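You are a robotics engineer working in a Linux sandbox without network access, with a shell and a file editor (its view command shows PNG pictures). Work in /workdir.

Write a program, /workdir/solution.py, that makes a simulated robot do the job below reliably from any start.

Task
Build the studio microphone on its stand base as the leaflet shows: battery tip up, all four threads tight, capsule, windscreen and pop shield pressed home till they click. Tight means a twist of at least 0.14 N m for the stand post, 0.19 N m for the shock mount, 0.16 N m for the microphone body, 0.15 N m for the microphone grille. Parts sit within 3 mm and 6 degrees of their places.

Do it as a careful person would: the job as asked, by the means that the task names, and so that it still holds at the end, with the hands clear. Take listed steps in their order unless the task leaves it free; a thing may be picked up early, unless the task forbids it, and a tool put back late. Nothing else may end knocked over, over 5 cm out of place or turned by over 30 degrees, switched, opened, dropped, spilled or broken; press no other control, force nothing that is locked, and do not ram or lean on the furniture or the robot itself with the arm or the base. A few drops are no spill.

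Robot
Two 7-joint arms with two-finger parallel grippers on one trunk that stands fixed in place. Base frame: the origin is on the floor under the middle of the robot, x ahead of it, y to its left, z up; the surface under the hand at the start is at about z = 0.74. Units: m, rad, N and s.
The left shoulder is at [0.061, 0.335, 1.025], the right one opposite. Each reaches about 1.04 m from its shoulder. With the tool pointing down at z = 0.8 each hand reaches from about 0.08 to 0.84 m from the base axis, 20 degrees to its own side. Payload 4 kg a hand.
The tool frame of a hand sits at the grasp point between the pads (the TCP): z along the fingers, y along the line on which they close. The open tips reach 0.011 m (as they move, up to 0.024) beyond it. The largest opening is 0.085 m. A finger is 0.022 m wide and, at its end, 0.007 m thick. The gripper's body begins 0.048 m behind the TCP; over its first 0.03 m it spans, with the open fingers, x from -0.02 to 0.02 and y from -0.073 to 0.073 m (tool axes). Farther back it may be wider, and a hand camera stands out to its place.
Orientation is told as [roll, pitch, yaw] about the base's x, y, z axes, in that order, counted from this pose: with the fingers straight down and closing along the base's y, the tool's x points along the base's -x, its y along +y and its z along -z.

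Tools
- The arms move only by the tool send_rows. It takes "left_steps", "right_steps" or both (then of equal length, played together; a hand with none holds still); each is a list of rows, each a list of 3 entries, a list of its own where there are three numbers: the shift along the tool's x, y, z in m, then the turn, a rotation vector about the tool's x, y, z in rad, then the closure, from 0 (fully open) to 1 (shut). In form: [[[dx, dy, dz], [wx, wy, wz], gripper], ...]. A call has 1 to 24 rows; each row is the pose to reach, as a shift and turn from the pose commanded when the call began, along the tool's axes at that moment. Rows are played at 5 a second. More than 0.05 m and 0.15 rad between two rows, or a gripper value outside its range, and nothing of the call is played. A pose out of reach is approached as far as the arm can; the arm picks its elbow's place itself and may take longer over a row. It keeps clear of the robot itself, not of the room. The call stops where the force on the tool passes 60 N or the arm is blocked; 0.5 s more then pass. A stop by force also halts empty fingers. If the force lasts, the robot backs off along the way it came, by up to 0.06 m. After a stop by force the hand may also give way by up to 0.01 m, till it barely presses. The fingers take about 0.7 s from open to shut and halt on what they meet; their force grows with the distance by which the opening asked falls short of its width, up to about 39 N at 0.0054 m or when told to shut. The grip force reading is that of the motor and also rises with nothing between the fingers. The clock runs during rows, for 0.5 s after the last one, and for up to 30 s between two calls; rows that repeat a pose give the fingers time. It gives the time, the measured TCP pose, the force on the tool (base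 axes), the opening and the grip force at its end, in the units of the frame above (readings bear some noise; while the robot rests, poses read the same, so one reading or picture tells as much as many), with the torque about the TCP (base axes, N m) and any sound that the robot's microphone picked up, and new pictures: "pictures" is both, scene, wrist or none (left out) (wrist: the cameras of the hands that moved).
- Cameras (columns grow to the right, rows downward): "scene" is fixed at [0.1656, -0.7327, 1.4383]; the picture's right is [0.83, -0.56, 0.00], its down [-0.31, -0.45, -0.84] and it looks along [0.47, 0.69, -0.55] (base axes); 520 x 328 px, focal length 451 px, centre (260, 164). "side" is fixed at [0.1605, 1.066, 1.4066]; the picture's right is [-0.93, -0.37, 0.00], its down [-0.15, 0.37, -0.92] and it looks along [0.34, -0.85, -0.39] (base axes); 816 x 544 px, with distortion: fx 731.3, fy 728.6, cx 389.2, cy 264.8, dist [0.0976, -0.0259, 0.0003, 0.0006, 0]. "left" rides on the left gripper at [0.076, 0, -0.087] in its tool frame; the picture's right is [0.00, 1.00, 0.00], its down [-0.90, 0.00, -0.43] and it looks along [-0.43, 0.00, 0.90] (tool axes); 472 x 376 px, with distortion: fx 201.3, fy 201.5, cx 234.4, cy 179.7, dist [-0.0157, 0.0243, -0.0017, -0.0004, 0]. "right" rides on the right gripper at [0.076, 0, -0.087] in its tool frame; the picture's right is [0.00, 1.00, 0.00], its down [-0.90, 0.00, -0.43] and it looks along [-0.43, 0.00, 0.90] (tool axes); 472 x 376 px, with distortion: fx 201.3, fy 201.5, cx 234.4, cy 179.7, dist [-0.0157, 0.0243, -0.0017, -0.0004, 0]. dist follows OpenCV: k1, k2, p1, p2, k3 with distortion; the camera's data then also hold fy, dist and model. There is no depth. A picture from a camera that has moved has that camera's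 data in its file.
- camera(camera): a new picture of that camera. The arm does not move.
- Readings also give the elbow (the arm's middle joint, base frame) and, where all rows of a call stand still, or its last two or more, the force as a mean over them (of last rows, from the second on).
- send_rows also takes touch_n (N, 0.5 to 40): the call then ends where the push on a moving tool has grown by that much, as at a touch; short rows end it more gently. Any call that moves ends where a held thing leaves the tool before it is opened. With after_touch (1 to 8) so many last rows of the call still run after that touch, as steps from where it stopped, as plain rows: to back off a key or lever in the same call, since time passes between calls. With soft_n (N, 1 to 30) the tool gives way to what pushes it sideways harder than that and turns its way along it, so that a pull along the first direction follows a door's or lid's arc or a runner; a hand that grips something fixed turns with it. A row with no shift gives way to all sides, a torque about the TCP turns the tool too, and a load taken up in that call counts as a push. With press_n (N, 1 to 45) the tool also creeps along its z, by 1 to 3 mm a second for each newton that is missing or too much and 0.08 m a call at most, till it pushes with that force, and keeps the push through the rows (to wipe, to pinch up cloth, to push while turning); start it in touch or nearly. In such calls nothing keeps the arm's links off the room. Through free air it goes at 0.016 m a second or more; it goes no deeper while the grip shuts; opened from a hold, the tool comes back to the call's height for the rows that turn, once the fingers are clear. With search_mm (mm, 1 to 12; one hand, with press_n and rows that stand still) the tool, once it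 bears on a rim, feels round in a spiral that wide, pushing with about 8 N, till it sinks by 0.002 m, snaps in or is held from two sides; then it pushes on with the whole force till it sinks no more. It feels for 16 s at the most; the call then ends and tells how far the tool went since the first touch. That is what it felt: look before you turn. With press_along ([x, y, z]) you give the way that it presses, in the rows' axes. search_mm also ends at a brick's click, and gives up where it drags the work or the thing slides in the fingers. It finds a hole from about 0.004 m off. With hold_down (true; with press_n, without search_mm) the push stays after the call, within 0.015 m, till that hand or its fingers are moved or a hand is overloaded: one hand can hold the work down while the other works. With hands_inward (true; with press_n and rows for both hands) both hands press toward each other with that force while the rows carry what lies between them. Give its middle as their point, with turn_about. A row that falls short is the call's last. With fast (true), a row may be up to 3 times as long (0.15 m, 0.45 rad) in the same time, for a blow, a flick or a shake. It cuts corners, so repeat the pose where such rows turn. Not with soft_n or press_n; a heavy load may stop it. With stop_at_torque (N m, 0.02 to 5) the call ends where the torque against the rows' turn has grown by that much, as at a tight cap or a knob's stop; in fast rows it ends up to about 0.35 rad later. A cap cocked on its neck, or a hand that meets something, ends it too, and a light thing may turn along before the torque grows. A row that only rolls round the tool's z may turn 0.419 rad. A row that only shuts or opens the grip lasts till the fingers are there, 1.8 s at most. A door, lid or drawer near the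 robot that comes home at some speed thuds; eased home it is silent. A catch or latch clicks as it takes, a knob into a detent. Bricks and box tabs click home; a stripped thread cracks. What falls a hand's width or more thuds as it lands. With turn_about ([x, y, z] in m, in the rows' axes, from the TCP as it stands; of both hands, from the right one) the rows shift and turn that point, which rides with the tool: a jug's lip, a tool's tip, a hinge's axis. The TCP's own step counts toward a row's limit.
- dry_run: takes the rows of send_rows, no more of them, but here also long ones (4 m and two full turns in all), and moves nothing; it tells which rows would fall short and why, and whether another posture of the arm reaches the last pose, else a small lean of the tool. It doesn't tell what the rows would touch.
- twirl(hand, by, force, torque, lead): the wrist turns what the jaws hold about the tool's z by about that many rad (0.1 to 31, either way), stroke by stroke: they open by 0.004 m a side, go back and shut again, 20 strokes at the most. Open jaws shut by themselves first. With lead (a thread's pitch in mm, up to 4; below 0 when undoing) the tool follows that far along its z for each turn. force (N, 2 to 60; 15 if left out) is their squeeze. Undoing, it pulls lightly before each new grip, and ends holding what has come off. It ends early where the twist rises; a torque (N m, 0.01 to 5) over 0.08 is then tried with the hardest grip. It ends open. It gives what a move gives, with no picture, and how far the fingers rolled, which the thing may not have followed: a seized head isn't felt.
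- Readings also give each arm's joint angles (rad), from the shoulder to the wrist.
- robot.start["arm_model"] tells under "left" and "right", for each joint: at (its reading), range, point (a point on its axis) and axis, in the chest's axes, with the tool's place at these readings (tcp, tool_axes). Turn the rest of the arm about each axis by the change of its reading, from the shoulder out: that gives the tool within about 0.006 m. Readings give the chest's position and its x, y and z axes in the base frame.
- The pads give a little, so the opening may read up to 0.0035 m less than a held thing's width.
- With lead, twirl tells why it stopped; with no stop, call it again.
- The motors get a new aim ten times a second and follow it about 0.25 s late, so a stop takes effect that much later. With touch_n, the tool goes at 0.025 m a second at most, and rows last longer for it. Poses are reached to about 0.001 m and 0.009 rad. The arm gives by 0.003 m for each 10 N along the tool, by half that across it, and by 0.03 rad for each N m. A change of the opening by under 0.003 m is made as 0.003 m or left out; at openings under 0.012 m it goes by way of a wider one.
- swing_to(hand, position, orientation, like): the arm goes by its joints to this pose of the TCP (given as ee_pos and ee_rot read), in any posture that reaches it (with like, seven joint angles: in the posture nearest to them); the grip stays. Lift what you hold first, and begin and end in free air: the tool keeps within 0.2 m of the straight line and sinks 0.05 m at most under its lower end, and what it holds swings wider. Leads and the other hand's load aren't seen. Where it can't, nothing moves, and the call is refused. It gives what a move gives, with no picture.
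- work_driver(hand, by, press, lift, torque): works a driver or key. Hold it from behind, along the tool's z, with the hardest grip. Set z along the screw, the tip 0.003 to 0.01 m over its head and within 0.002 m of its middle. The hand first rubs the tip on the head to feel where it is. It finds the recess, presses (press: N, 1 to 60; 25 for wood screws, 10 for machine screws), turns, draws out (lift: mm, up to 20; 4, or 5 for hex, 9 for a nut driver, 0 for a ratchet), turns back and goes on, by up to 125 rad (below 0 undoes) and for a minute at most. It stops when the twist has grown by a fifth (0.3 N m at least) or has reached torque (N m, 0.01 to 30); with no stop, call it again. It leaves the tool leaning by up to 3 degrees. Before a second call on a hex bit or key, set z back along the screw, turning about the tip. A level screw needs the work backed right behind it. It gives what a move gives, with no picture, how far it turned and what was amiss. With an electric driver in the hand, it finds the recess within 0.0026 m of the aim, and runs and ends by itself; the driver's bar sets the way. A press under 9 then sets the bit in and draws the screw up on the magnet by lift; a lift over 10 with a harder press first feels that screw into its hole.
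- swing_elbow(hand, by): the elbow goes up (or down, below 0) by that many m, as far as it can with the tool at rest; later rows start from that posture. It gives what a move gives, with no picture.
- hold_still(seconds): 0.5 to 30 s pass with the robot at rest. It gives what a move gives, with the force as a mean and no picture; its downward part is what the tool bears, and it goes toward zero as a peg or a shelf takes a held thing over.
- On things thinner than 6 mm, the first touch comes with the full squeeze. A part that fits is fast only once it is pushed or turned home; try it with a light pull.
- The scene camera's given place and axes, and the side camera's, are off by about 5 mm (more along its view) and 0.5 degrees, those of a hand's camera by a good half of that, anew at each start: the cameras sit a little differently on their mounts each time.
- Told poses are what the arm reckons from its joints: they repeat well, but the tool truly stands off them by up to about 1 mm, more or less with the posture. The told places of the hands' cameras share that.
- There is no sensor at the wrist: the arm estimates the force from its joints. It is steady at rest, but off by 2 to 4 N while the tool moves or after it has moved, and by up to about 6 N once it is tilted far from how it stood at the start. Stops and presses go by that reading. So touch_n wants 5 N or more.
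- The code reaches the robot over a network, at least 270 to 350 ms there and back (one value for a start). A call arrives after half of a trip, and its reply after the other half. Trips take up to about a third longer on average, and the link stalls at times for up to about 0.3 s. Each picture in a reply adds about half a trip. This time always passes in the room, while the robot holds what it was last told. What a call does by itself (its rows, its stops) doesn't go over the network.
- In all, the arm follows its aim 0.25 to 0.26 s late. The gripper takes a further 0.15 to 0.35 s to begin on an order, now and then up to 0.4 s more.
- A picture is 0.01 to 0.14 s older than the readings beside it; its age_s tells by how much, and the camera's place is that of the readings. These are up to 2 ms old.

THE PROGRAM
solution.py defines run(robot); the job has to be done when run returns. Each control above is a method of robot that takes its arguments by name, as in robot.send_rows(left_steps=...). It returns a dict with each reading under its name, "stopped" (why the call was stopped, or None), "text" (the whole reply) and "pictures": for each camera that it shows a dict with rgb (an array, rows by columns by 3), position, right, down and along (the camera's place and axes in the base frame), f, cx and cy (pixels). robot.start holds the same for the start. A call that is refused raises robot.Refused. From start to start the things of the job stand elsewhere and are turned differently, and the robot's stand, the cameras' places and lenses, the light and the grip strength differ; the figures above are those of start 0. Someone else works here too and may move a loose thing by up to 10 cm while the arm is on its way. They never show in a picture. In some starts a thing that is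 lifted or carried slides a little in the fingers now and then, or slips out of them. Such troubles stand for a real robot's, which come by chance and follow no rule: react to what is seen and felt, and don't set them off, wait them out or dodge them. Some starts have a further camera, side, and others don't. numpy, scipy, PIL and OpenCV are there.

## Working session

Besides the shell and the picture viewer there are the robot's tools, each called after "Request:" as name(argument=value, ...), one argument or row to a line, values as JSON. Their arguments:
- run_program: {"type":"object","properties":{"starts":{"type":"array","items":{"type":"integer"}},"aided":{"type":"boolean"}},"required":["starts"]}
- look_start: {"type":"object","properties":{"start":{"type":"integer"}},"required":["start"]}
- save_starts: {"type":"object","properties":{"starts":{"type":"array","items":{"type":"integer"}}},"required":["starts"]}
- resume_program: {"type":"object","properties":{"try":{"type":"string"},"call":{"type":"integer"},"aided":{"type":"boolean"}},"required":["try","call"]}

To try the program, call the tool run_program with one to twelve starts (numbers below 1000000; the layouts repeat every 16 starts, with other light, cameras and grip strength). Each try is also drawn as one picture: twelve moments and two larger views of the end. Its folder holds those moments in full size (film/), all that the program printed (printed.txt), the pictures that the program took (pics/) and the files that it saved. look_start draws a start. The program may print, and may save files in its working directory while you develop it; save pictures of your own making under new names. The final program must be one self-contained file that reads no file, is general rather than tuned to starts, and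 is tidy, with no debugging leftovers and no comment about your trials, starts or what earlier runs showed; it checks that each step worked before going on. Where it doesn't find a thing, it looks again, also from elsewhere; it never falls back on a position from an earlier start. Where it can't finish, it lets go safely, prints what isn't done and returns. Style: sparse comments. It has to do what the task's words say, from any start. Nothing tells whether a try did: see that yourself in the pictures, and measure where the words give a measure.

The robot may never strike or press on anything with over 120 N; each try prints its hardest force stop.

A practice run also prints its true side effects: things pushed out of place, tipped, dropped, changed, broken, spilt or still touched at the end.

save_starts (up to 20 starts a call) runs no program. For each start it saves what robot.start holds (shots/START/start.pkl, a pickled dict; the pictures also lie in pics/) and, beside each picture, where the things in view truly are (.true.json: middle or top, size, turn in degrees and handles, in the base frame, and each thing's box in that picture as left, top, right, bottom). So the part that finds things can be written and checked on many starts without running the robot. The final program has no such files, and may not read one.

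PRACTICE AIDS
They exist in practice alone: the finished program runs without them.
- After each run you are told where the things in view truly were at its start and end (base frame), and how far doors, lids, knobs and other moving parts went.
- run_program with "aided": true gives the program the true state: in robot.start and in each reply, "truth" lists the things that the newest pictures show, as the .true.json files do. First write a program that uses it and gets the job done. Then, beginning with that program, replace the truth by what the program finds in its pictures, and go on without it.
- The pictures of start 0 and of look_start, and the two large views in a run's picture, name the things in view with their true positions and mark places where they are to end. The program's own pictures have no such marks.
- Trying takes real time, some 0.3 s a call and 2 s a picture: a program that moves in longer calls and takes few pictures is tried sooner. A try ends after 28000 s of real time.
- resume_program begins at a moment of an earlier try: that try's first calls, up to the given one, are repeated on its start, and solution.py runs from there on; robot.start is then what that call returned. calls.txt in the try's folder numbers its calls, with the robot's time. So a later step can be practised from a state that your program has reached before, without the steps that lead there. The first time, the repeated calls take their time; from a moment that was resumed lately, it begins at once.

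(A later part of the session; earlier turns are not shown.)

Request:
run_program(
  starts=[148,149,150,151,152,153,154,155,156,157,158,159],
)

```text
start 148: the program ran to its end; ended at 1999 s after 651 calls; force stops 0; side effects: none; picture: runs/052_start148/film.png
truly, at the start (base frame, m): stand base middle [0.507, 0.076, 0.768], turned 67.0 degrees; microphone battery middle [0.665, 0.13, 0.777], turned -170.0 degrees; stand post middle [0.692, 0.285, 0.763], turned -63.0 degrees; shock mount middle [0.535, 0.274, 0.769], turned 18.0 degrees; microphone body middle [0.662, 0.058, 0.774], turned -100.0 degrees; microphone capsule middle [0.543, -0.182, 0.765], turned -61.0 degrees; microphone grille middle [0.689, -0.141, 0.774], turned 110.0 degrees; foam windscreen middle [0.664, -0.025, 0.779], turned -136.0 degrees; pop shield middle [0.642, 0.298, 0.861], turned -93.0 degrees
truly, at the end (base frame, m): stand base middle [0.374, -0.036, 0.758], turned 39.0 degrees; microphone battery middle [0.374, -0.036, 0.892], turned -174.0 degrees; stand post middle [0.374, -0.036, 0.792], turned 143.0 degrees; shock mount middle [0.374, -0.036, 0.825], turned 15.0 degrees; microphone body middle [0.374, -0.036, 0.864], turned 164.0 degrees; microphone capsule middle [0.374, -0.036, 0.92], turned -162.0 degrees; microphone grille middle [0.374, -0.036, 0.923], turned -13.0 degrees; foam windscreen middle [0.374, -0.036, 0.934], turned -134.0 degrees; pop shield middle [0.407, -0.077, 0.865], turned 37.0 degrees; yellow plug middle [0.539, 0.621, 0.747], turned -90.0 degrees; yellow plug middle [0.539, 0.581, 0.747], turned -90.0 degrees; blue plug middle [0.554, 0.537, 0.747], turned -90.0 degrees; mailer left back ear middle [0.51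, -0.55, 0.741], turned to 0.0 degrees (shut 90.0, open 0.0); mailer left lid wing middle [0.609, -0.564, 0.741], turned to 0.0 degrees (shut 90.0, open 0.0); blue plug middle [0.554, 0.497, 0.747], turned -90.0 degrees; mailer back wall middle [0.511, -0.685, 0.741], turned to -0.0 degrees (shut 90.0, open 0.0)
truly, parts that move: mailer left back ear turns from 90 (shut) to 0 (open) degrees: 0 at the start, 0 to 0 on the way, 0 at the end; mailer left lid wing turns from 90 (shut) to 0 (open) degrees: 0 at the start, 0 to 0 on the way, 0 at the end; mailer back wall turns from 90 (shut) to 0 (open) degrees: -0 at the start, -0 to -0 on the way, -0 at the end; mailer lid turns from 90 (shut) to 0 (open) degrees: -0 at the start, -0 to -0 on the way, -0 at the end; mailer left outer wall turns from 90 (shut) to 0 (open) degrees: 0 at the start, 0 to 0 on the way, 0 at the end; mailer left wall top turns from 90 (shut) to 0 (open) degrees: 0 at the start, 0 to 0 on the way, 0 at the end; mailer left inner wall turns from 90 (shut) to 0 (open) degrees: 0 at the start, 0 to 0 on the way, 0 at the end
the pop shield could not be made out

start 149: the program ran to its end; ended at 1842 s after 628 calls; force stops 0; side effects: none; picture: runs/052_start149/film.png
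truly, at the start (base frame, m): stand base middle [0.534, 0.026, 0.77], turned -90.0 degrees; microphone battery middle [0.482, -0.175, 0.777], turned 98.0 degrees; stand post middle [0.45, 0.295, 0.763], turned -114.0 degrees; shock mount middle [0.51, 0.289, 0.769], turned -91.0 degrees; microphone body middle [0.642, 0.21, 0.774], turned 36.0 degrees; microphone capsule middle [0.406, -0.135, 0.753], turned -148.0 degrees; microphone grille middle [0.466, -0.309, 0.768], turned -93.0 degrees; foam windscreen middle [0.603, -0.111, 0.779], turned 18.0 degrees; pop shield middle [0.571, 0.254, 0.861], turned -90.0 degrees; blue plug middle [0.504, 0.497, 0.747], turned -90.0 degrees; blue plug middle [0.504, 0.537, 0.747], turned -90.0 degrees; blue patch lead middle [0.624, 0.517, 0.743]; yellow plug middle [0.489, 0.581, 0.747], turned -90.0 degrees; yellow plug middle [0.489, 0.621, 0.747], turned -90.0 degrees; yellow patch lead middle [0.609, 0.601, 0.743]
truly, at the end (base frame, m): stand base middle [0.325, 0.004, 0.758], turned 39.0 degrees; microphone battery middle [0.325, 0.005, 0.892], turned 94.0 degrees; stand post middle [0.325, 0.004, 0.792], turned 43.0 degrees; shock mount middle [0.325, 0.004, 0.825], turned -176.0 degrees; microphone body middle [0.325, 0.004, 0.864], turned 176.0 degrees; microphone capsule middle [0.325, 0.004, 0.92], turned -79.0 degrees; microphone grille middle [0.325, 0.004, 0.923], turned -106.0 degrees; foam windscreen middle [0.325, 0.004, 0.934], turned 17.0 degrees; pop shield middle [0.358, -0.037, 0.865], turned 39.0 degrees; yellow plug middle [0.489, 0.581, 0.747], turned -90.0 degrees; blue plug middle [0.504, 0.537, 0.747], turned -90.0 degrees; mailer left lid wing middle [0.559, -0.564, 0.741], turned to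 0.0 degrees (shut 90.0, open 0.0); yellow patch lead middle [0.609, 0.601, 0.743]; blue plug middle [0.504, 0.497, 0.747], turned -90.0 degrees; mailer lid middle [0.557, -0.685, 0.741], turned to -0.0 degrees (shut 90.0, open 0.0); mailer left back ear middle [0.46, -0.55, 0.741], turned to 0.0 degrees (shut 90.0, open 0.0)
truly, parts that move: mailer left lid wing turns from 90 (shut) to 0 (open) degrees: 0 at the start, 0 to 0 on the way, 0 at the end; mailer lid turns from 90 (shut) to 0 (open) degrees: -0 at the start, -0 to -0 on the way, -0 at the end; mailer left back ear turns from 90 (shut) to 0 (open) degrees: 0 at the start, 0 to 0 on the way, 0 at the end; mailer back wall turns from 90 (shut) to 0 (open) degrees: -0 at the start, -0 to -0 on the way, -0 at the end; mailer tuck flap turns from 90 (shut) to 0 (open) degrees: -0 at the start, -0 to -0 on the way, -0 at the end; mailer left inner wall turns from 90 (shut) to 0 (open) degrees: 0 at the start, 0 to 0 on the way, 0 at the end; mailer left outer wall turns from 90 (shut) to 0 (open) degrees: 0 at the start, 0 to 0 on the way, 0 at the end; mailer left wall top turns from 90 (shut) to 0 (open) degrees: 0 at the start, 0 to 0 on the way, 0 at the end

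start 150: the program ran to its end; ended at 1846 s after 611 calls; force stops 0; side effects: none; picture: runs/052_start150/film.png
truly, at the start (base frame, m): stand base middle [0.517, -0.129, 0.77], turned -164.0 degrees; microphone battery middle [0.52, -0.269, 0.777], turned 16.0 degrees; stand post middle [0.476, 0.155, 0.763], turned -126.0 degrees; shock mount middle [0.63, 0.119, 0.769], turned 65.0 degrees; microphone body middle [0.453, 0.088, 0.774], turned -132.0 degrees; microphone capsule middle [0.469, -0.279, 0.765], turned -142.0 degrees; microphone grille middle [0.65, -0.066, 0.774], turned 165.0 degrees; foam windscreen middle [0.646, -0.316, 0.779], turned 28.0 degrees; pop shield middle [0.561, 0.13, 0.861], turned -87.0 degrees; blue plug middle [0.504, 0.397, 0.747], turned -90.0 degrees; blue plug middle [0.504, 0.437, 0.747], turned -90.0 degrees; leaflet middle [0.794, -0.088, 0.885], turned -87.0 degrees
truly, at the end (base frame, m): stand base middle [0.323, -0.045, 0.758], turned 41.0 degrees; microphone battery middle [0.323, -0.044, 0.892], turned 18.0 degrees; stand post middle [0.323, -0.045, 0.792], turned -177.0 degrees; shock mount middle [0.323, -0.045, 0.825], turned -4.0 degrees; microphone body middle [0.323, -0.045, 0.864], turned 18.0 degrees; microphone capsule middle [0.323, -0.045, 0.92], turned -135.0 degrees; microphone grille middle [0.323, -0.045, 0.923], turned 88.0 degrees; foam windscreen middle [0.323, -0.045, 0.934], turned 31.0 degrees; pop shield middle [0.358, -0.085, 0.865], turned 44.0 degrees; patch bay middle [0.536, 0.695, 0.766], turned -90.0 degrees; mailer left lid wing middle [0.559, -0.664, 0.741], turned to 0.0 degrees (shut 90.0, open 0.0); yellow plug middle [0.489, 0.521, 0.747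], turned -90.0 degrees; album middle [0.498, -0.505, 0.748], turned -95.0 degrees; mailer left back ear middle [0.46, -0.65, 0.741], turned to 0.0 degrees (shut 90.0, open 0.0); green plug middle [0.662, 0.603, 0.747], turned 0.0 degrees; yellow plug middle [0.489, 0.481, 0.747], turned -90.0 degrees
truly, parts that move: mailer left lid wing turns from 90 (shut) to 0 (open) degrees: 0 at the start, 0 to 0 on the way, 0 at the end; mailer left back ear turns from 90 (shut) to 0 (open) degrees: 0 at the start, 0 to 0 on the way, 0 at the end; mailer left wall top turns from 90 (shut) to 0 (open) degrees: 0 at the start, 0 to 0 on the way, 0 at the end; mailer left inner wall turns from 90 (shut) to 0 (open) degrees: 0 at the start, 0 to 0 on the way, 0 at the end; mailer left outer wall turns from 90 (shut) to 0 (open) degrees: 0 at the start, 0 to 0 on the way, 0 at the end; mailer lid turns from 90 (shut) to 0 (open) degrees: -0 at the start, -0 to -0 on the way, -0 at the end

start 151: the program ran to its end; ended at 1844 s after 612 calls; force stops 0; side effects: none; picture: runs/052_start151/film.png
truly, at the start (base frame, m): stand base middle [0.579, -0.103, 0.768], turned -4.0 degrees; microphone battery middle [0.753, 0.016, 0.777], turned 77.0 degrees; stand post middle [0.629, -0.261, 0.763], turned 99.0 degrees; shock mount middle [0.584, 0.136, 0.769], turned 48.0 degrees; microphone body middle [0.768, -0.178, 0.774], turned -150.0 degrees; microphone capsule middle [0.793, -0.052, 0.765], turned 1.0 degrees; microphone grille middle [0.494, -0.459, 0.762], turned 63.0 degrees; foam windscreen middle [0.751, -0.321, 0.779], turned -134.0 degrees; pop shield middle [0.695, 0.119, 0.861], turned -90.0 degrees; blue plug middle [0.604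, 0.297, 0.747], turned -90.0 degrees; blue plug middle [0.604, 0.337, 0.747], turned -90.0 degrees; tuner box middle [0.483, -0.578, 0.749], turned -3.0 degrees; plectrum tin middle [0.378, -0.58, 0.748], turned -84.0 degrees
truly, at the end (base frame, m): stand base middle [0.444, -0.041, 0.758], turned 38.0 degrees; microphone battery middle [0.444, -0.041, 0.892], turned 64.0 degrees; stand post middle [0.444, -0.041, 0.792], turned 78.0 degrees; shock mount middle [0.444, -0.041, 0.825], turned -24.0 degrees; microphone body middle [0.444, -0.041, 0.864], turned -159.0 degrees; microphone capsule middle [0.444, -0.041, 0.92], turned 165.0 degrees; microphone grille middle [0.444, -0.041, 0.923], turned 86.0 degrees; foam windscreen middle [0.444, -0.041, 0.934], turned -134.0 degrees; pop shield middle [0.477, -0.083, 0.865], turned 39.0 degrees; patch bay middle [0.636, 0.595, 0.766], turned -90.0 degrees; tuner box middle [0.483, -0.578, 0.749], turned -3.0 degrees; album middle [0.598, -0.605, 0.748], turned -95.0 degrees; mailer left inner wall middle [0.463, -0.676, 0.741], turned to 0.0 degrees (shut 90.0, open 0.0); mailer left wall top middle [0.463, -0.71, 0.741], turned to 0.0 degrees (shut 90.0, open 0.0); plectrum tin middle [0.378, -0.58, 0.748], turned -84.0 degrees; mailer left back ear middle [0.56, -0.75, 0.741], turned to 0.0 degrees (shut 90.0, open 0.0)
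truly, parts that move: mailer left inner wall turns from 90 (shut) to 0 (open) degrees: 0 at the start, 0 to 0 on the way, 0 at the end; mailer left wall top turns from 90 (shut) to 0 (open) degrees: 0 at the start, 0 to 0 on the way, 0 at the end; mailer left back ear turns from 90 (shut) to 0 (open) degrees: 0 at the start, 0 to 0 on the way, 0 at the end; mailer left outer wall turns from 90 (shut) to 0 (open) degrees: 0 at the start, 0 to 0 on the way, 0 at the end

start 152: the program ran to its end; ended at 1792 s after 595 calls; force stops 0; side effects: none; picture: runs/052_start152/film.png
truly, at the start (base frame, m): stand base middle [0.506, -0.111, 0.768], turned -11.0 degrees; microphone battery middle [0.503, -0.351, 0.765], turned 132.0 degrees; stand post middle [0.556, 0.05, 0.763], turned -60.0 degrees; shock mount middle [0.509, 0.134, 0.769], turned -43.0 degrees; microphone body middle [0.704, -0.123, 0.774], turned -161.0 degrees; microphone capsule middle [0.59, -0.355, 0.765], turned -118.0 degrees; microphone grille middle [0.616, -0.232, 0.774], turned 170.0 degrees; foam windscreen middle [0.696, -0.33, 0.779], turned 7.0 degrees; pop shield middle [0.616, 0.111, 0.861], turned -87.0 degrees
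truly, at the end (base frame, m): stand base middle [0.378, -0.03, 0.758], turned 40.0 degrees; microphone battery middle [0.378, -0.029, 0.892], turned 125.0 degrees; stand post middle [0.378, -0.03, 0.792], turned -172.0 degrees; shock mount middle [0.378, -0.03, 0.825], turned -17.0 degrees; microphone body middle [0.378, -0.03, 0.864], turned -153.0 degrees; microphone capsule middle [0.378, -0.03, 0.92], turned -99.0 degrees; microphone grille middle [0.378, -0.03, 0.923], turned 24.0 degrees; foam windscreen middle [0.378, -0.03, 0.934], turned 4.0 degrees; pop shield middle [0.412, -0.07, 0.865], turned 42.0 degrees; patch bay middle [0.586, 0.645, 0.766], turned -90.0 degrees; album middle [0.548, -0.555, 0.748], turned -95.0 degrees; mailer left back ear middle [0.51, -0.7, 0.741], turned to 0.0 degrees (shut 90.0, open 0.0); tuner box middle [0.433, -0.528, 0.749], turned -3.0 degrees; yellow plug middle [0.539, 0.471, 0.747], turned -90.0 degrees; mailer left inner wall middle [0.413, -0.626, 0.741], turned to 0.0 degrees (shut 90.0, open 0.0); mailer left lid wing middle [0.609, -0.714, 0.741], turned to 0.0 degrees (shut 90.0, open 0.0)
truly, parts that move: mailer left back ear turns from 90 (shut) to 0 (open) degrees: 0 at the start, 0 to 0 on the way, 0 at the end; mailer left inner wall turns from 90 (shut) to 0 (open) degrees: 0 at the start, 0 to 0 on the way, 0 at the end; mailer left lid wing turns from 90 (shut) to 0 (open) degrees: 0 at the start, 0 to 0 on the way, 0 at the end; mailer left wall top turns from 90 (shut) to 0 (open) degrees: 0 at the start, 0 to 0 on the way, 0 at the end; mailer left outer wall turns from 90 (shut) to 0 (open) degrees: 0 at the start, 0 to 0 on the way, 0 at the end

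start 153: the program ran to its end; ended at 1947 s after 669 calls; force stops 0; side effects: none; picture: runs/052_start153/film.png
truly, at the start (base frame, m): stand base middle [0.615, -0.172, 0.77], turned 102.0 degrees; microphone battery middle [0.43, -0.393, 0.747], turned 90.0 degrees; stand post middle [0.444, -0.146, 0.758], turned 147.0 degrees; shock mount middle [0.466, 0.059, 0.769], turned -168.0 degrees; microphone body middle [0.651, 0.013, 0.774], turned -19.0 degrees; microphone capsule middle [0.665, -0.32, 0.765], turned -158.0 degrees; microphone grille middle [0.479, -0.337, 0.774], turned -113.0 degrees; foam windscreen middle [0.599, -0.404, 0.779], turned -146.0 degrees; pop shield middle [0.584, 0.085, 0.861], turned -90.0 degrees; tuner box middle [0.383, -0.578, 0.749], turned -3.0 degrees; album middle [0.498, -0.605, 0.748], turned -95.0 degrees; blue plug middle [0.504, 0.297, 0.747], turned -90.0 degrees; plectrum tin middle [0.278, -0.58, 0.748], turned -84.0 degrees
truly, at the end (base frame, m): stand base middle [0.346, -0.026, 0.758], turned 42.0 degrees; microphone battery middle [0.346, -0.026, 0.892], turned -128.0 degrees; stand post middle [0.346, -0.026, 0.792], turned 18.0 degrees; shock mount middle [0.346, -0.026, 0.825], turned 159.0 degrees; microphone body middle [0.346, -0.026, 0.864], turned 136.0 degrees; microphone capsule middle [0.346, -0.026, 0.92], turned -57.0 degrees; microphone grille middle [0.346, -0.026, 0.923], turned 73.0 degrees; foam windscreen middle [0.346, -0.026, 0.934], turned -119.0 degrees; pop shield middle [0.381, -0.066, 0.865], turned 43.0 degrees; album middle [0.498, -0.605, 0.748], turned -95.0 degrees; tuner box middle [0.383, -0.578, 0.749], turned -3.0 degrees; mailer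 left lid wing middle [0.559, -0.764, 0.741], turned to 0.0 degrees (shut 90.0, open 0.0); mailer left back ear middle [0.46, -0.75, 0.741], turned to 0.0 degrees (shut 90.0, open 0.0); mailer left inner wall middle [0.363, -0.676, 0.741], turned to 0.0 degrees (shut 90.0, open 0.0); mailer left wall top middle [0.363, -0.71, 0.741], turned to 0.0 degrees (shut 90.0, open 0.0); mailer left outer wall middle [0.363, -0.745, 0.741], turned to 0.0 degrees (shut 90.0, open 0.0)
truly, parts that move: mailer left lid wing turns from 90 (shut) to 0 (open) degrees: 0 at the start, 0 to 0 on the way, 0 at the end; mailer left back ear turns from 90 (shut) to 0 (open) degrees: 0 at the start, 0 to 0 on the way, 0 at the end; mailer left inner wall turns from 90 (shut) to 0 (open) degrees: 0 at the start, 0 to 0 on the way, 0 at the end; mailer left wall top turns from 90 (shut) to 0 (open) degrees: 0 at the start, 0 to 0 on the way, 0 at the end; mailer left outer wall turns from 90 (shut) to 0 (open) degrees: 0 at the start, 0 to 0 on the way, 0 at the end
the battery slipped out of the fingers

start 154: the program ran to its end; ended at 1814 s after 601 calls; force stops 0; side effects: none; picture: runs/052_start154/film.png
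truly, at the start (base frame, m): stand base middle [0.535, -0.015, 0.77], turned -89.0 degrees; microphone battery middle [0.47, -0.277, 0.777], turned 0.0 degrees; stand post middle [0.464, 0.078, 0.763], turned -83.0 degrees; shock mount middle [0.507, 0.253, 0.769], turned -22.0 degrees; microphone body middle [0.645, 0.207, 0.774], turned -24.0 degrees; microphone capsule middle [0.592, -0.316, 0.753], turned -85.0 degrees; microphone grille middle [0.451, -0.169, 0.773], turned -179.0 degrees; foam windscreen middle [0.57, -0.179, 0.779], turned -172.0 degrees; pop shield middle [0.569, 0.214, 0.861], turned -89.0 degrees; blue plug middle [0.504, 0.397, 0.747], turned -90.0 degrees; blue plug middle [0.504, 0.437, 0.747], turned -90.0 degrees
truly, at the end (base frame, m): stand base middle [0.331, -0.034, 0.758], turned 45.0 degrees; microphone battery middle [0.331, -0.034, 0.892], turned -2.0 degrees; stand post middle [0.331, -0.034, 0.792], turned 126.0 degrees; shock mount middle [0.331, -0.034, 0.825], turned 68.0 degrees; microphone body middle [0.331, -0.034, 0.864], turned 136.0 degrees; microphone capsule middle [0.331, -0.034, 0.92], turned 170.0 degrees; microphone grille middle [0.331, -0.034, 0.923], turned 76.0 degrees; foam windscreen middle [0.331, -0.034, 0.934], turned -146.0 degrees; pop shield middle [0.369, -0.072, 0.865], turned 47.0 degrees; patch bay middle [0.536, 0.695, 0.766], turned -90.0 degrees; mailer left lid wing middle [0.559, -0.664, 0.741], turned to 0.0 degrees (shut 90.0, open 0.0); yellow plug middle [0.489, 0.521, 0.747], turned -90.0 degrees; album middle [0.498, -0.505, 0.748], turned -95.0 degrees; mailer left back ear middle [0.46, -0.65, 0.741], turned to 0.0 degrees (shut 90.0, open 0.0); green plug middle [0.662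, 0.603, 0.747], turned 0.0 degrees; yellow plug middle [0.489, 0.481, 0.747], turned -90.0 degrees
truly, parts that move: mailer left lid wing turns from 90 (shut) to 0 (open) degrees: 0 at the start, 0 to 0 on the way, 0 at the end; mailer left back ear turns from 90 (shut) to 0 (open) degrees: 0 at the start, 0 to 0 on the way, 0 at the end; mailer left wall top turns from 90 (shut) to 0 (open) degrees: 0 at the start, 0 to 0 on the way, 0 at the end; mailer left inner wall turns from 90 (shut) to 0 (open) degrees: 0 at the start, 0 to 0 on the way, 0 at the end; mailer left outer wall turns from 90 (shut) to 0 (open) degrees: 0 at the start, 0 to 0 on the way, 0 at the end; mailer lid turns from 90 (shut) to 0 (open) degrees: -0 at the start, -0 to -0 on the way, -0 at the end

start 155: the program ran to its end; ended at 1837 s after 621 calls; force stops 0; side effects: none; picture: runs/052_start155/film.png
truly, at the start (base frame, m): stand base middle [0.532, -0.114, 0.77], turned 166.0 degrees; microphone battery middle [0.718, -0.37, 0.777], turned 80.0 degrees; stand post middle [0.494, 0.153, 0.751], turned 168.0 degrees; shock mount middle [0.574, 0.109, 0.769], turned 38.0 degrees; microphone body middle [0.704, -0.063, 0.774], turned -31.0 degrees; microphone capsule middle [0.662, -0.379, 0.765], turned 118.0 degrees; microphone grille middle [0.638, -0.283, 0.774], turned 93.0 degrees; foam windscreen middle [0.714, -0.192, 0.779], turned 113.0 degrees; pop shield middle [0.637, 0.12, 0.861], turned -90.0 degrees; blue plug middle [0.554, 0.297, 0.747], turned -90.0 degrees; blue plug middle [0.554, 0.337, 0.747], turned -90.0 degrees; yellow plug middle [0.539, 0.381, 0.747], turned -90.0 degrees; blue patch lead middle [0.674, 0.317,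 0.743]
truly, at the end (base frame, m): stand base middle [0.391, -0.049, 0.758], turned 34.0 degrees; microphone battery middle [0.391, -0.05, 0.892], turned 75.0 degrees; stand post middle [0.391, -0.049, 0.792], turned 129.0 degrees; shock mount middle [0.391, -0.049, 0.825], turned -39.0 degrees; microphone body middle [0.391, -0.049, 0.864], turned 90.0 degrees; microphone capsule middle [0.391, -0.049, 0.92], turned -66.0 degrees; microphone grille middle [0.391, -0.049, 0.923], turned 75.0 degrees; foam windscreen middle [0.391, -0.049, 0.934], turned 145.0 degrees; pop shield middle [0.42, -0.093, 0.865], turned 34.0 degrees; patch bay middle [0.586, 0.595, 0.766], turned -90.0 degrees; album middle [0.548, -0.605, 0.748], turned -95.0 degrees; tuner box middle [0.433, -0.578, 0.749], turned -3.0 degrees; mailer left inner wall middle [0.413, -0.676, 0.741], turned to 0.0 degrees (shut 90.0, open 0.0); mailer left back ear middle [0.51, -0.75, 0.741], turned to 0.0 degrees (shut 90.0, open 0.0); mailer left wall top middle [0.413, -0.71, 0.741], turned to 0.0 degrees (shut 90.0, open 0.0); yellow plug middle [0.539, 0.421, 0.747], turned -90.0 degrees
truly, parts that move: mailer left inner wall turns from 90 (shut) to 0 (open) degrees: 0 at the start, 0 to 0 on the way, 0 at the end; mailer left back ear turns from 90 (shut) to 0 (open) degrees: 0 at the start, 0 to 0 on the way, 0 at the end; mailer left wall top turns from 90 (shut) to 0 (open) degrees: 0 at the start, 0 to 0 on the way, 0 at the end; mailer left lid wing turns from 90 (shut) to 0 (open) degrees: 0 at the start, 0 to 0 on the way, 0 at the end; mailer left outer wall turns from 90 (shut) to 0 (open) degrees: 0 at the start, 0 to 0 on the way, 0 at the end
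the shock mount is no longer where it was

start 156: the program ran to its end; ended at 1993 s after 701 calls; force stops 0; side effects: none; picture: runs/052_start156/film.png
truly, at the start (base frame, m): stand base middle [0.619, 0.064, 0.77], turned 97.0 degrees; microphone battery middle [0.586, -0.187, 0.777], turned 127.0 degrees; stand post middle [0.569, 0.246, 0.763], turned -171.0 degrees; shock mount middle [0.754, 0.153, 0.769], turned -51.0 degrees; microphone body middle [0.755, 0.037, 0.774], turned 64.0 degrees; microphone capsule middle [0.646, -0.168, 0.765], turned 90.0 degrees; microphone grille middle [0.731, -0.066, 0.774], turned -162.0 degrees; foam windscreen middle [0.737, -0.207, 0.779], turned 83.0 degrees; pop shield middle [0.676, 0.278, 0.861], turned -89.0 degrees; blue plug middle [0.604, 0.447, 0.747], turned -90.0 degrees; blue plug middle [0.604, 0.487, 0.747], turned -90.0 degrees; yellow plug middle [0.589, 0.531, 0.747], turned -90.0 degrees; yellow plug middle [0.589, 0.571, 0.747], turned -90.0 degrees
truly, at the end (base frame, m): stand base middle [0.435, -0.038, 0.758], turned 46.0 degrees; microphone battery middle [0.434, -0.038, 0.892], turned 124.0 degrees; stand post middle [0.435, -0.038, 0.792], turned -157.0 degrees; shock mount middle [0.435, -0.038, 0.825], turned -35.0 degrees; microphone body middle [0.435, -0.038, 0.864], turned 118.0 degrees; microphone capsule middle [0.435, -0.038, 0.92], turned 129.0 degrees; microphone grille middle [0.435, -0.038, 0.923], turned -136.0 degrees; foam windscreen middle [0.435, -0.038, 0.934], turned 110.0 degrees; pop shield middle [0.473, -0.074, 0.865], turned 46.0 degrees; mailer left back ear middle [0.56, -0.6, 0.741], turned to 0.0 degrees (shut 90.0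, open 0.0); yellow plug middle [0.589, 0.571, 0.747], turned -90.0 degrees; yellow plug middle [0.589, 0.531, 0.747], turned -90.0 degrees; mailer left outer wall middle [0.463, -0.595, 0.741], turned to 0.0 degrees (shut 90.0, open 0.0); mailer left wall top middle [0.463, -0.56, 0.741], turned to 0.0 degrees (shut 90.0, open 0.0); mailer left inner wall middle [0.463, -0.526, 0.741], turned to 0.0 degrees (shut 90.0, open 0.0); patch bay middle [0.636, 0.745, 0.766], turned -90.0 degrees
truly, parts that move: mailer left back ear turns from 90 (shut) to 0 (open) degrees: 0 at the start, 0 to 0 on the way, 0 at the end; mailer left outer wall turns from 90 (shut) to 0 (open) degrees: 0 at the start, 0 to 0 on the way, 0 at the end; mailer left wall top turns from 90 (shut) to 0 (open) degrees: 0 at the start, 0 to 0 on the way, 0 at the end; mailer left inner wall turns from 90 (shut) to 0 (open) degrees: 0 at the start, 0 to 0 on the way, 0 at the end; mailer left lid wing turns from 90 (shut) to 0 (open) degrees: 0 at the start, 0 to 0 on the way, 0 at the end; mailer back wall turns from 90 (shut) to 0 (open) degrees: -0 at the start, -0 to -0 on the way, -0 at the end; mailer left front ear turns from 90 (shut) to 0 (open) degrees: -0 at the start, -0 to -0 on the way, -0 at the end
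the base did not come up

start 157: the program ran to its end; ended at 2117 s after 736 calls; force stops 0; side effects: none; picture: runs/052_start157/film.png
truly, at the start (base frame, m): stand base middle [0.519, 0.185, 0.767], turned 147.0 degrees; microphone battery middle [0.503, -0.125, 0.777], turned -17.0 degrees; stand post middle [0.69, -0.17, 0.763], turned 36.0 degrees; shock mount middle [0.707, -0.034, 0.769], turned -95.0 degrees; microphone body middle [0.624, -0.012, 0.774], turned 7.0 degrees; microphone capsule middle [0.687, -0.269, 0.765], turned -115.0 degrees; microphone grille middle [0.614, -0.226, 0.78], turned -93.0 degrees; foam windscreen middle [0.526, -0.364, 0.779], turned -109.0 degrees; pop shield middle [0.639, 0.131, 0.861], turned -93.0 degrees; blue plug middle [0.554, 0.347, 0.747], turned -90.0 degrees; blue plug middle [0.554, 0.387, 0.747], turned -90.0 degrees
truly, at the end (base frame, m): stand base middle [0.387, -0.024, 0.758], turned 42.0 degrees; microphone battery middle [0.387, -0.023, 0.892], turned -14.0 degrees; stand post middle [0.387, -0.024, 0.792], turned -169.0 degrees; shock mount middle [0.387, -0.024, 0.825], turned -173.0 degrees; microphone body middle [0.387, -0.024, 0.864], turned -23.0 degrees; microphone capsule middle [0.387, -0.024, 0.92], turned 127.0 degrees; microphone grille middle [0.387, -0.024, 0.923], turned 178.0 degrees; foam windscreen middle [0.387, -0.024, 0.934], turned -99.0 degrees; pop shield middle [0.422, -0.063, 0.865], turned 44.0 degrees; patch bay middle [0.586, 0.645, 0.766], turned -90.0 degrees; album middle [0.548, -0.555, 0.748], turned -95.0 degrees; mailer left back ear middle [0.51, -0.7, 0.741], turned to 0.0 degrees (shut 90.0, open 0.0); tuner box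 middle [0.433, -0.528, 0.749], turned -3.0 degrees; yellow plug middle [0.539, 0.471, 0.747], turned -90.0 degrees; mailer left inner wall middle [0.413, -0.626, 0.741], turned to 0.0 degrees (shut 90.0, open 0.0); mailer left lid wing middle [0.609, -0.714, 0.741], turned to 0.0 degrees (shut 90.0, open 0.0)
truly, parts that move: mailer left back ear turns from 90 (shut) to 0 (open) degrees: 0 at the start, 0 to 0 on the way, 0 at the end; mailer left inner wall turns from 90 (shut) to 0 (open) degrees: 0 at the start, 0 to 0 on the way, 0 at the end; mailer left lid wing turns from 90 (shut) to 0 (open) degrees: 0 at the start, 0 to 0 on the way, 0 at the end; mailer left wall top turns from 90 (shut) to 0 (open) degrees: 0 at the start, 0 to 0 on the way, 0 at the end; mailer left outer wall turns from 90 (shut) to 0 (open) degrees: 0 at the start, 0 to 0 on the way, 0 at the end
the base slipped out of the fingers
the post is no longer where it was
the body slipped out of the fingers

start 158: the program ran to its end; ended at 2001 s after 671 calls; force stops 0; side effects: none; picture: runs/052_start158/film.png
truly, at the start (base frame, m): stand base middle [0.685, -0.067, 0.77], turned 176.0 degrees; microphone battery middle [0.57, -0.305, 0.777], turned -24.0 degrees; stand post middle [0.709, 0.066, 0.763], turned -136.0 degrees; shock mount middle [0.717, 0.216, 0.769], turned 85.0 degrees; microphone body middle [0.573, 0.158, 0.774], turned 0.0 degrees; microphone capsule middle [0.569, -0.231, 0.765], turned -179.0 degrees; microphone grille middle [0.644, -0.244, 0.774], turned 154.0 degrees; foam windscreen middle [0.694, -0.314, 0.779], turned 86.0 degrees; pop shield middle [0.653, 0.166, 0.861], turned -85.0 degrees; plectrum tin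 middle [0.378, -0.48, 0.748], turned -84.0 degrees
truly, at the end (base frame, m): stand base middle [0.444, -0.041, 0.758], turned 48.0 degrees; microphone battery middle [0.444, -0.04, 0.892], turned -32.0 degrees; stand post middle [0.444, -0.041, 0.792], turned 31.0 degrees; shock mount middle [0.444, -0.041, 0.825], turned -12.0 degrees; microphone body middle [0.444, -0.041, 0.864], turned 50.0 degrees; microphone capsule middle [0.444, -0.041, 0.92], turned 133.0 degrees; microphone grille middle [0.444, -0.041, 0.923], turned -149.0 degrees; foam windscreen middle [0.444, -0.041, 0.934], turned 122.0 degrees; pop shield middle [0.483, -0.076, 0.865], turned 48.0 degrees; patch bay middle [0.636, 0.695, 0.766], turned -90.0 degrees; mailer left back ear middle [0.56, -0.65, 0.741], turned to 0.0 degrees (shut 90.0, open 0.0); yellow plug middle [0.589, 0.521, 0.747], turned -90.0 degrees; mailer left wall top middle [0.463, -0.61, 0.741], turned to 0.0 degrees (shut 90.0, open 0.0); mailer left inner wall middle [0.463, -0.576, 0.741], turned to 0.0 degrees (shut 90.0, open 0.0); mailer left outer wall middle [0.463, -0.645, 0.741], turned to 0.0 degrees (shut 90.0, open 0.0); album middle [0.598, -0.505, 0.748], turned -95.0 degrees
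truly, parts that move: mailer left back ear turns from 90 (shut) to 0 (open) degrees: 0 at the start, 0 to 0 on the way, 0 at the end; mailer left wall top turns from 90 (shut) to 0 (open) degrees: 0 at the start, 0 to 0 on the way, 0 at the end; mailer left inner wall turns from 90 (shut) to 0 (open) degrees: 0 at the start, 0 to 0 on the way, 0 at the end; mailer left outer wall turns from 90 (shut) to 0 (open) degrees: 0 at the start, 0 to 0 on the way, 0 at the end; mailer left lid wing turns from 90 (shut) to 0 (open) degrees: 0 at the start, 0 to 0 on the way, 0 at the end
the body slipped out of the fingers

start 159: the program ran to its end; ended at 1877 s after 627 calls; force stops 0; side effects: none; picture: runs/052_start159/film.png
truly, at the start (base frame, m): stand base middle [0.644, 0.076, 0.77], turned -89.0 degrees; microphone battery middle [0.562, -0.039, 0.777], turned -6.0 degrees; stand post middle [0.539, 0.201, 0.758], turned 150.0 degrees; shock mount middle [0.602, 0.271, 0.769], turned 9.0 degrees; microphone body middle [0.75, -0.069, 0.774], turned -170.0 degrees; microphone capsule middle [0.622, -0.042, 0.765], turned -174.0 degrees; microphone grille middle [0.676, -0.054, 0.78], turned -89.0 degrees; foam windscreen middle [0.541, -0.194, 0.774], turned -117.0 degrees; pop shield middle [0.678, 0.304, 0.861], turned -89.0 degrees; tuner box middle [0.483, -0.378, 0.749], turned -3.0 degrees; plectrum tin middle [0.378, -0.38, 0.748], turned -84.0 degrees
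truly, at the end (base frame, m): stand base middle [0.437, 0.052, 0.758], turned 42.0 degrees; microphone battery middle [0.437, 0.053, 0.892], turned 28.0 degrees; stand post middle [0.437, 0.052, 0.792], turned 78.0 degrees; shock mount middle [0.437, 0.052, 0.825], turned -55.0 degrees; microphone body middle [0.437, 0.052, 0.864], turned -138.0 degrees; microphone capsule middle [0.437, 0.052, 0.92], turned -41.0 degrees; microphone grille middle [0.437, 0.052, 0.923], turned -156.0 degrees; foam windscreen middle [0.437, 0.052, 0.934], turned -178.0 degrees; pop shield middle [0.473, 0.013, 0.865], turned 44.0 degrees; yellow plug middle [0.589, 0.581, 0.747], turned -90.0 degrees; yellow plug middle [0.589, 0.621, 0.747], turned -90.0 degrees; mailer left back ear middle [0.56, -0.55, 0.741], turned to 0.0 degrees (shut 90.0, open 0.0); blue plug middle [0.604, 0.537, 0.747], turned -90.0 degrees; mailer back wall middle [0.561, -0.685, 0.741], turned to -0.0 degrees (shut 90.0, open 0.0); mailer left outer wall middle [0.463, -0.545, 0.741], turned to 0.0 degrees (shut 90.0, open 0.0); blue plug middle [0.604, 0.497, 0.747], turned -90.0 degrees
truly, parts that move: mailer left back ear turns from 90 (shut) to 0 (open) degrees: 0 at the start, 0 to 0 on the way, 0 at the end; mailer back wall turns from 90 (shut) to 0 (open) degrees: -0 at the start, -0 to -0 on the way, -0 at the end; mailer left outer wall turns from 90 (shut) to 0 (open) degrees: 0 at the start, 0 to 0 on the way, 0 at the end; mailer left wall top turns from 90 (shut) to 0 (open) degrees: 0 at the start, 0 to 0 on the way, 0 at the end; mailer left lid wing turns from 90 (shut) to 0 (open) degrees: 0 at the start, 0 to 0 on the way, 0 at the end; mailer lid turns from 90 (shut) to 0 (open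) degrees: -0 at the start, -0 to -0 on the way, -0 at the end; mailer left inner wall turns from 90 (shut) to 0 (open) degrees: 0 at the start, 0 to 0 on the way, 0 at the end
```

```bash
cd /workdir; ls; ls dev src; wc -l src/*.py solution.py; grep -n -i "made out" -B12 -A12 runs/052_start148/log.txt | cut -c1-220 | head -80
```

```text
__pycache__
dev
pics
runs
shots
solution.py
src
start0
surv
dev:
B.pkl
__pycache__
_sol.py
bcrop.py
bench.py
board0.py
bshow.py
dims.py
ed.py
extra_knock.py
extra_sweep.py
extra_wander.py
fit0.pkl
fit1.pkl
fit10.pkl
fit11.pkl
fit12.pkl
fit13.pkl
fit14.pkl
fit15.pkl
fit2.pkl
fit3.pkl
fit4.pkl
fit5.pkl
fit6.pkl
fit7.pkl
fit8.pkl
fit9.pkl
hook.py
jumps.py
lab0.pkl
lab1.pkl
lab10.pkl
lab11.pkl
lab12.pkl
lab13.pkl
lab14.pkl
lab15.pkl
lab2.pkl
lab3.pkl
lab4.pkl
lab5.pkl
lab6.pkl
lab7.pkl
lab8.pkl
lab9.pkl
label.py
mat0.pkl
mat1.pkl
mat10.pkl
mat11.pkl
mat12.pkl
mat13.pkl
mat14.pkl
mat15.pkl
mat2.pkl
mat3.pkl
mat4.pkl
mat5.pkl
mat6.pkl
mat7.pkl
mat8.pkl
mat9.pkl
mdbg.py
mk.sh
mock.py
mont.py
moves.py
mshow.py
p1.py
samples.pkl
sl.py
t1.py
t10.py
t11.py
t12.py
t13.py
t14.py
t15.py
t2.py
t3.py
t4.py
t5.py
t6.py
t7.py
t8.py
t9.py
train.py
vlib.py
xlib.py

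src:
1_model.py
2_colours.py
3_vision.py
4_scene.py
5_arm.py
6_plan.py
7_job.py
   284 src/1_model.py
    37 src/2_colours.py
   181 src/3_vision.py
   301 src/4_scene.py
   160 src/5_arm.py
   274 src/6_plan.py
   486 src/7_job.py
  1840 solution.py
  3563 total
146-590 1833 review 1 pop shield at (635.7 299.1 861.0) tilt 0 q 0.6 
147-592 1838 review 1 pop shield at (635.7 299.1 861.0) tilt 1 q 0.6 
148-594 1842 review 1 pop shield at (635.5 298.1 861.0) tilt 0 q 0.7 
149-596 1846 review 1 pop shield at (637.5 300.1 861.1) tilt 2 q 0.5 
150-598 1851 review 1 pop shield at (637.5 299.6 861.1) tilt 1 q 0.5 
151-600 1856 review 1 pop shield at (637.5 299.6 861.1) tilt 1 q 0.6 
152-602 1860 review 1 pop shield at (639.0 299.6 861.1) tilt 1 q 0.7 
153-604 1864 review 1 pop shield at (638.9 299.6 861.0) tilt 3 q 0.7 
154-606 1869 review 1 pop shield at (638.9 299.6 860.8) tilt 5 q 0.5 
155-608 1874 review 1 pop shield at (642.1 299.6 860.7) tilt 6 q 0.5 
156-610 1878 review 1 pop shield at (788.8 297.9 767.7) tilt 87 q 1.0 
157-614 1893 review 2 pop shield at (638.8 299.4 860.8) tilt 3 q 1.2 
158:614 1893 PRINT the pop shield could not be made out
159-614 1893 == step pop shield
160-620 1914 tower at (373.8 -35.2 758.0) tilt 0
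161-623 1926 review 1 pop shield at (648.3 301.0 861.0) tilt 2 q 1.2 
162-626 1936 review 2 pop shield at (639.2 299.4 860.8) tilt 3 q 1.1 
163-627 1939 pick pop shield r F a55 lean 58 m12 w18
164-633 1948 there 23101 q 1.48 d 0.7
165-639 1966 hold at (438.3 -116.0 922.4) tilt 0
166-644 1978     touch at +22.1 F [ 0.2 -0.7  0.4]
167-645 1980     touch at +22.1 F [-0.7 -0.8 -0.3]
168-646 1985     send_rows ['the right tool went since the first touch: [0.0011, -0.0014, -0.0167]', 'stopped in row 2 (right hand): it sank and bears again, or is held from two sides']
169-646 1985     press 9 (417.7 -90.0 812.3) [1.8 1.2 0.6]
170-646 1985 feel_in True (2.2 0.2 1.2)
```

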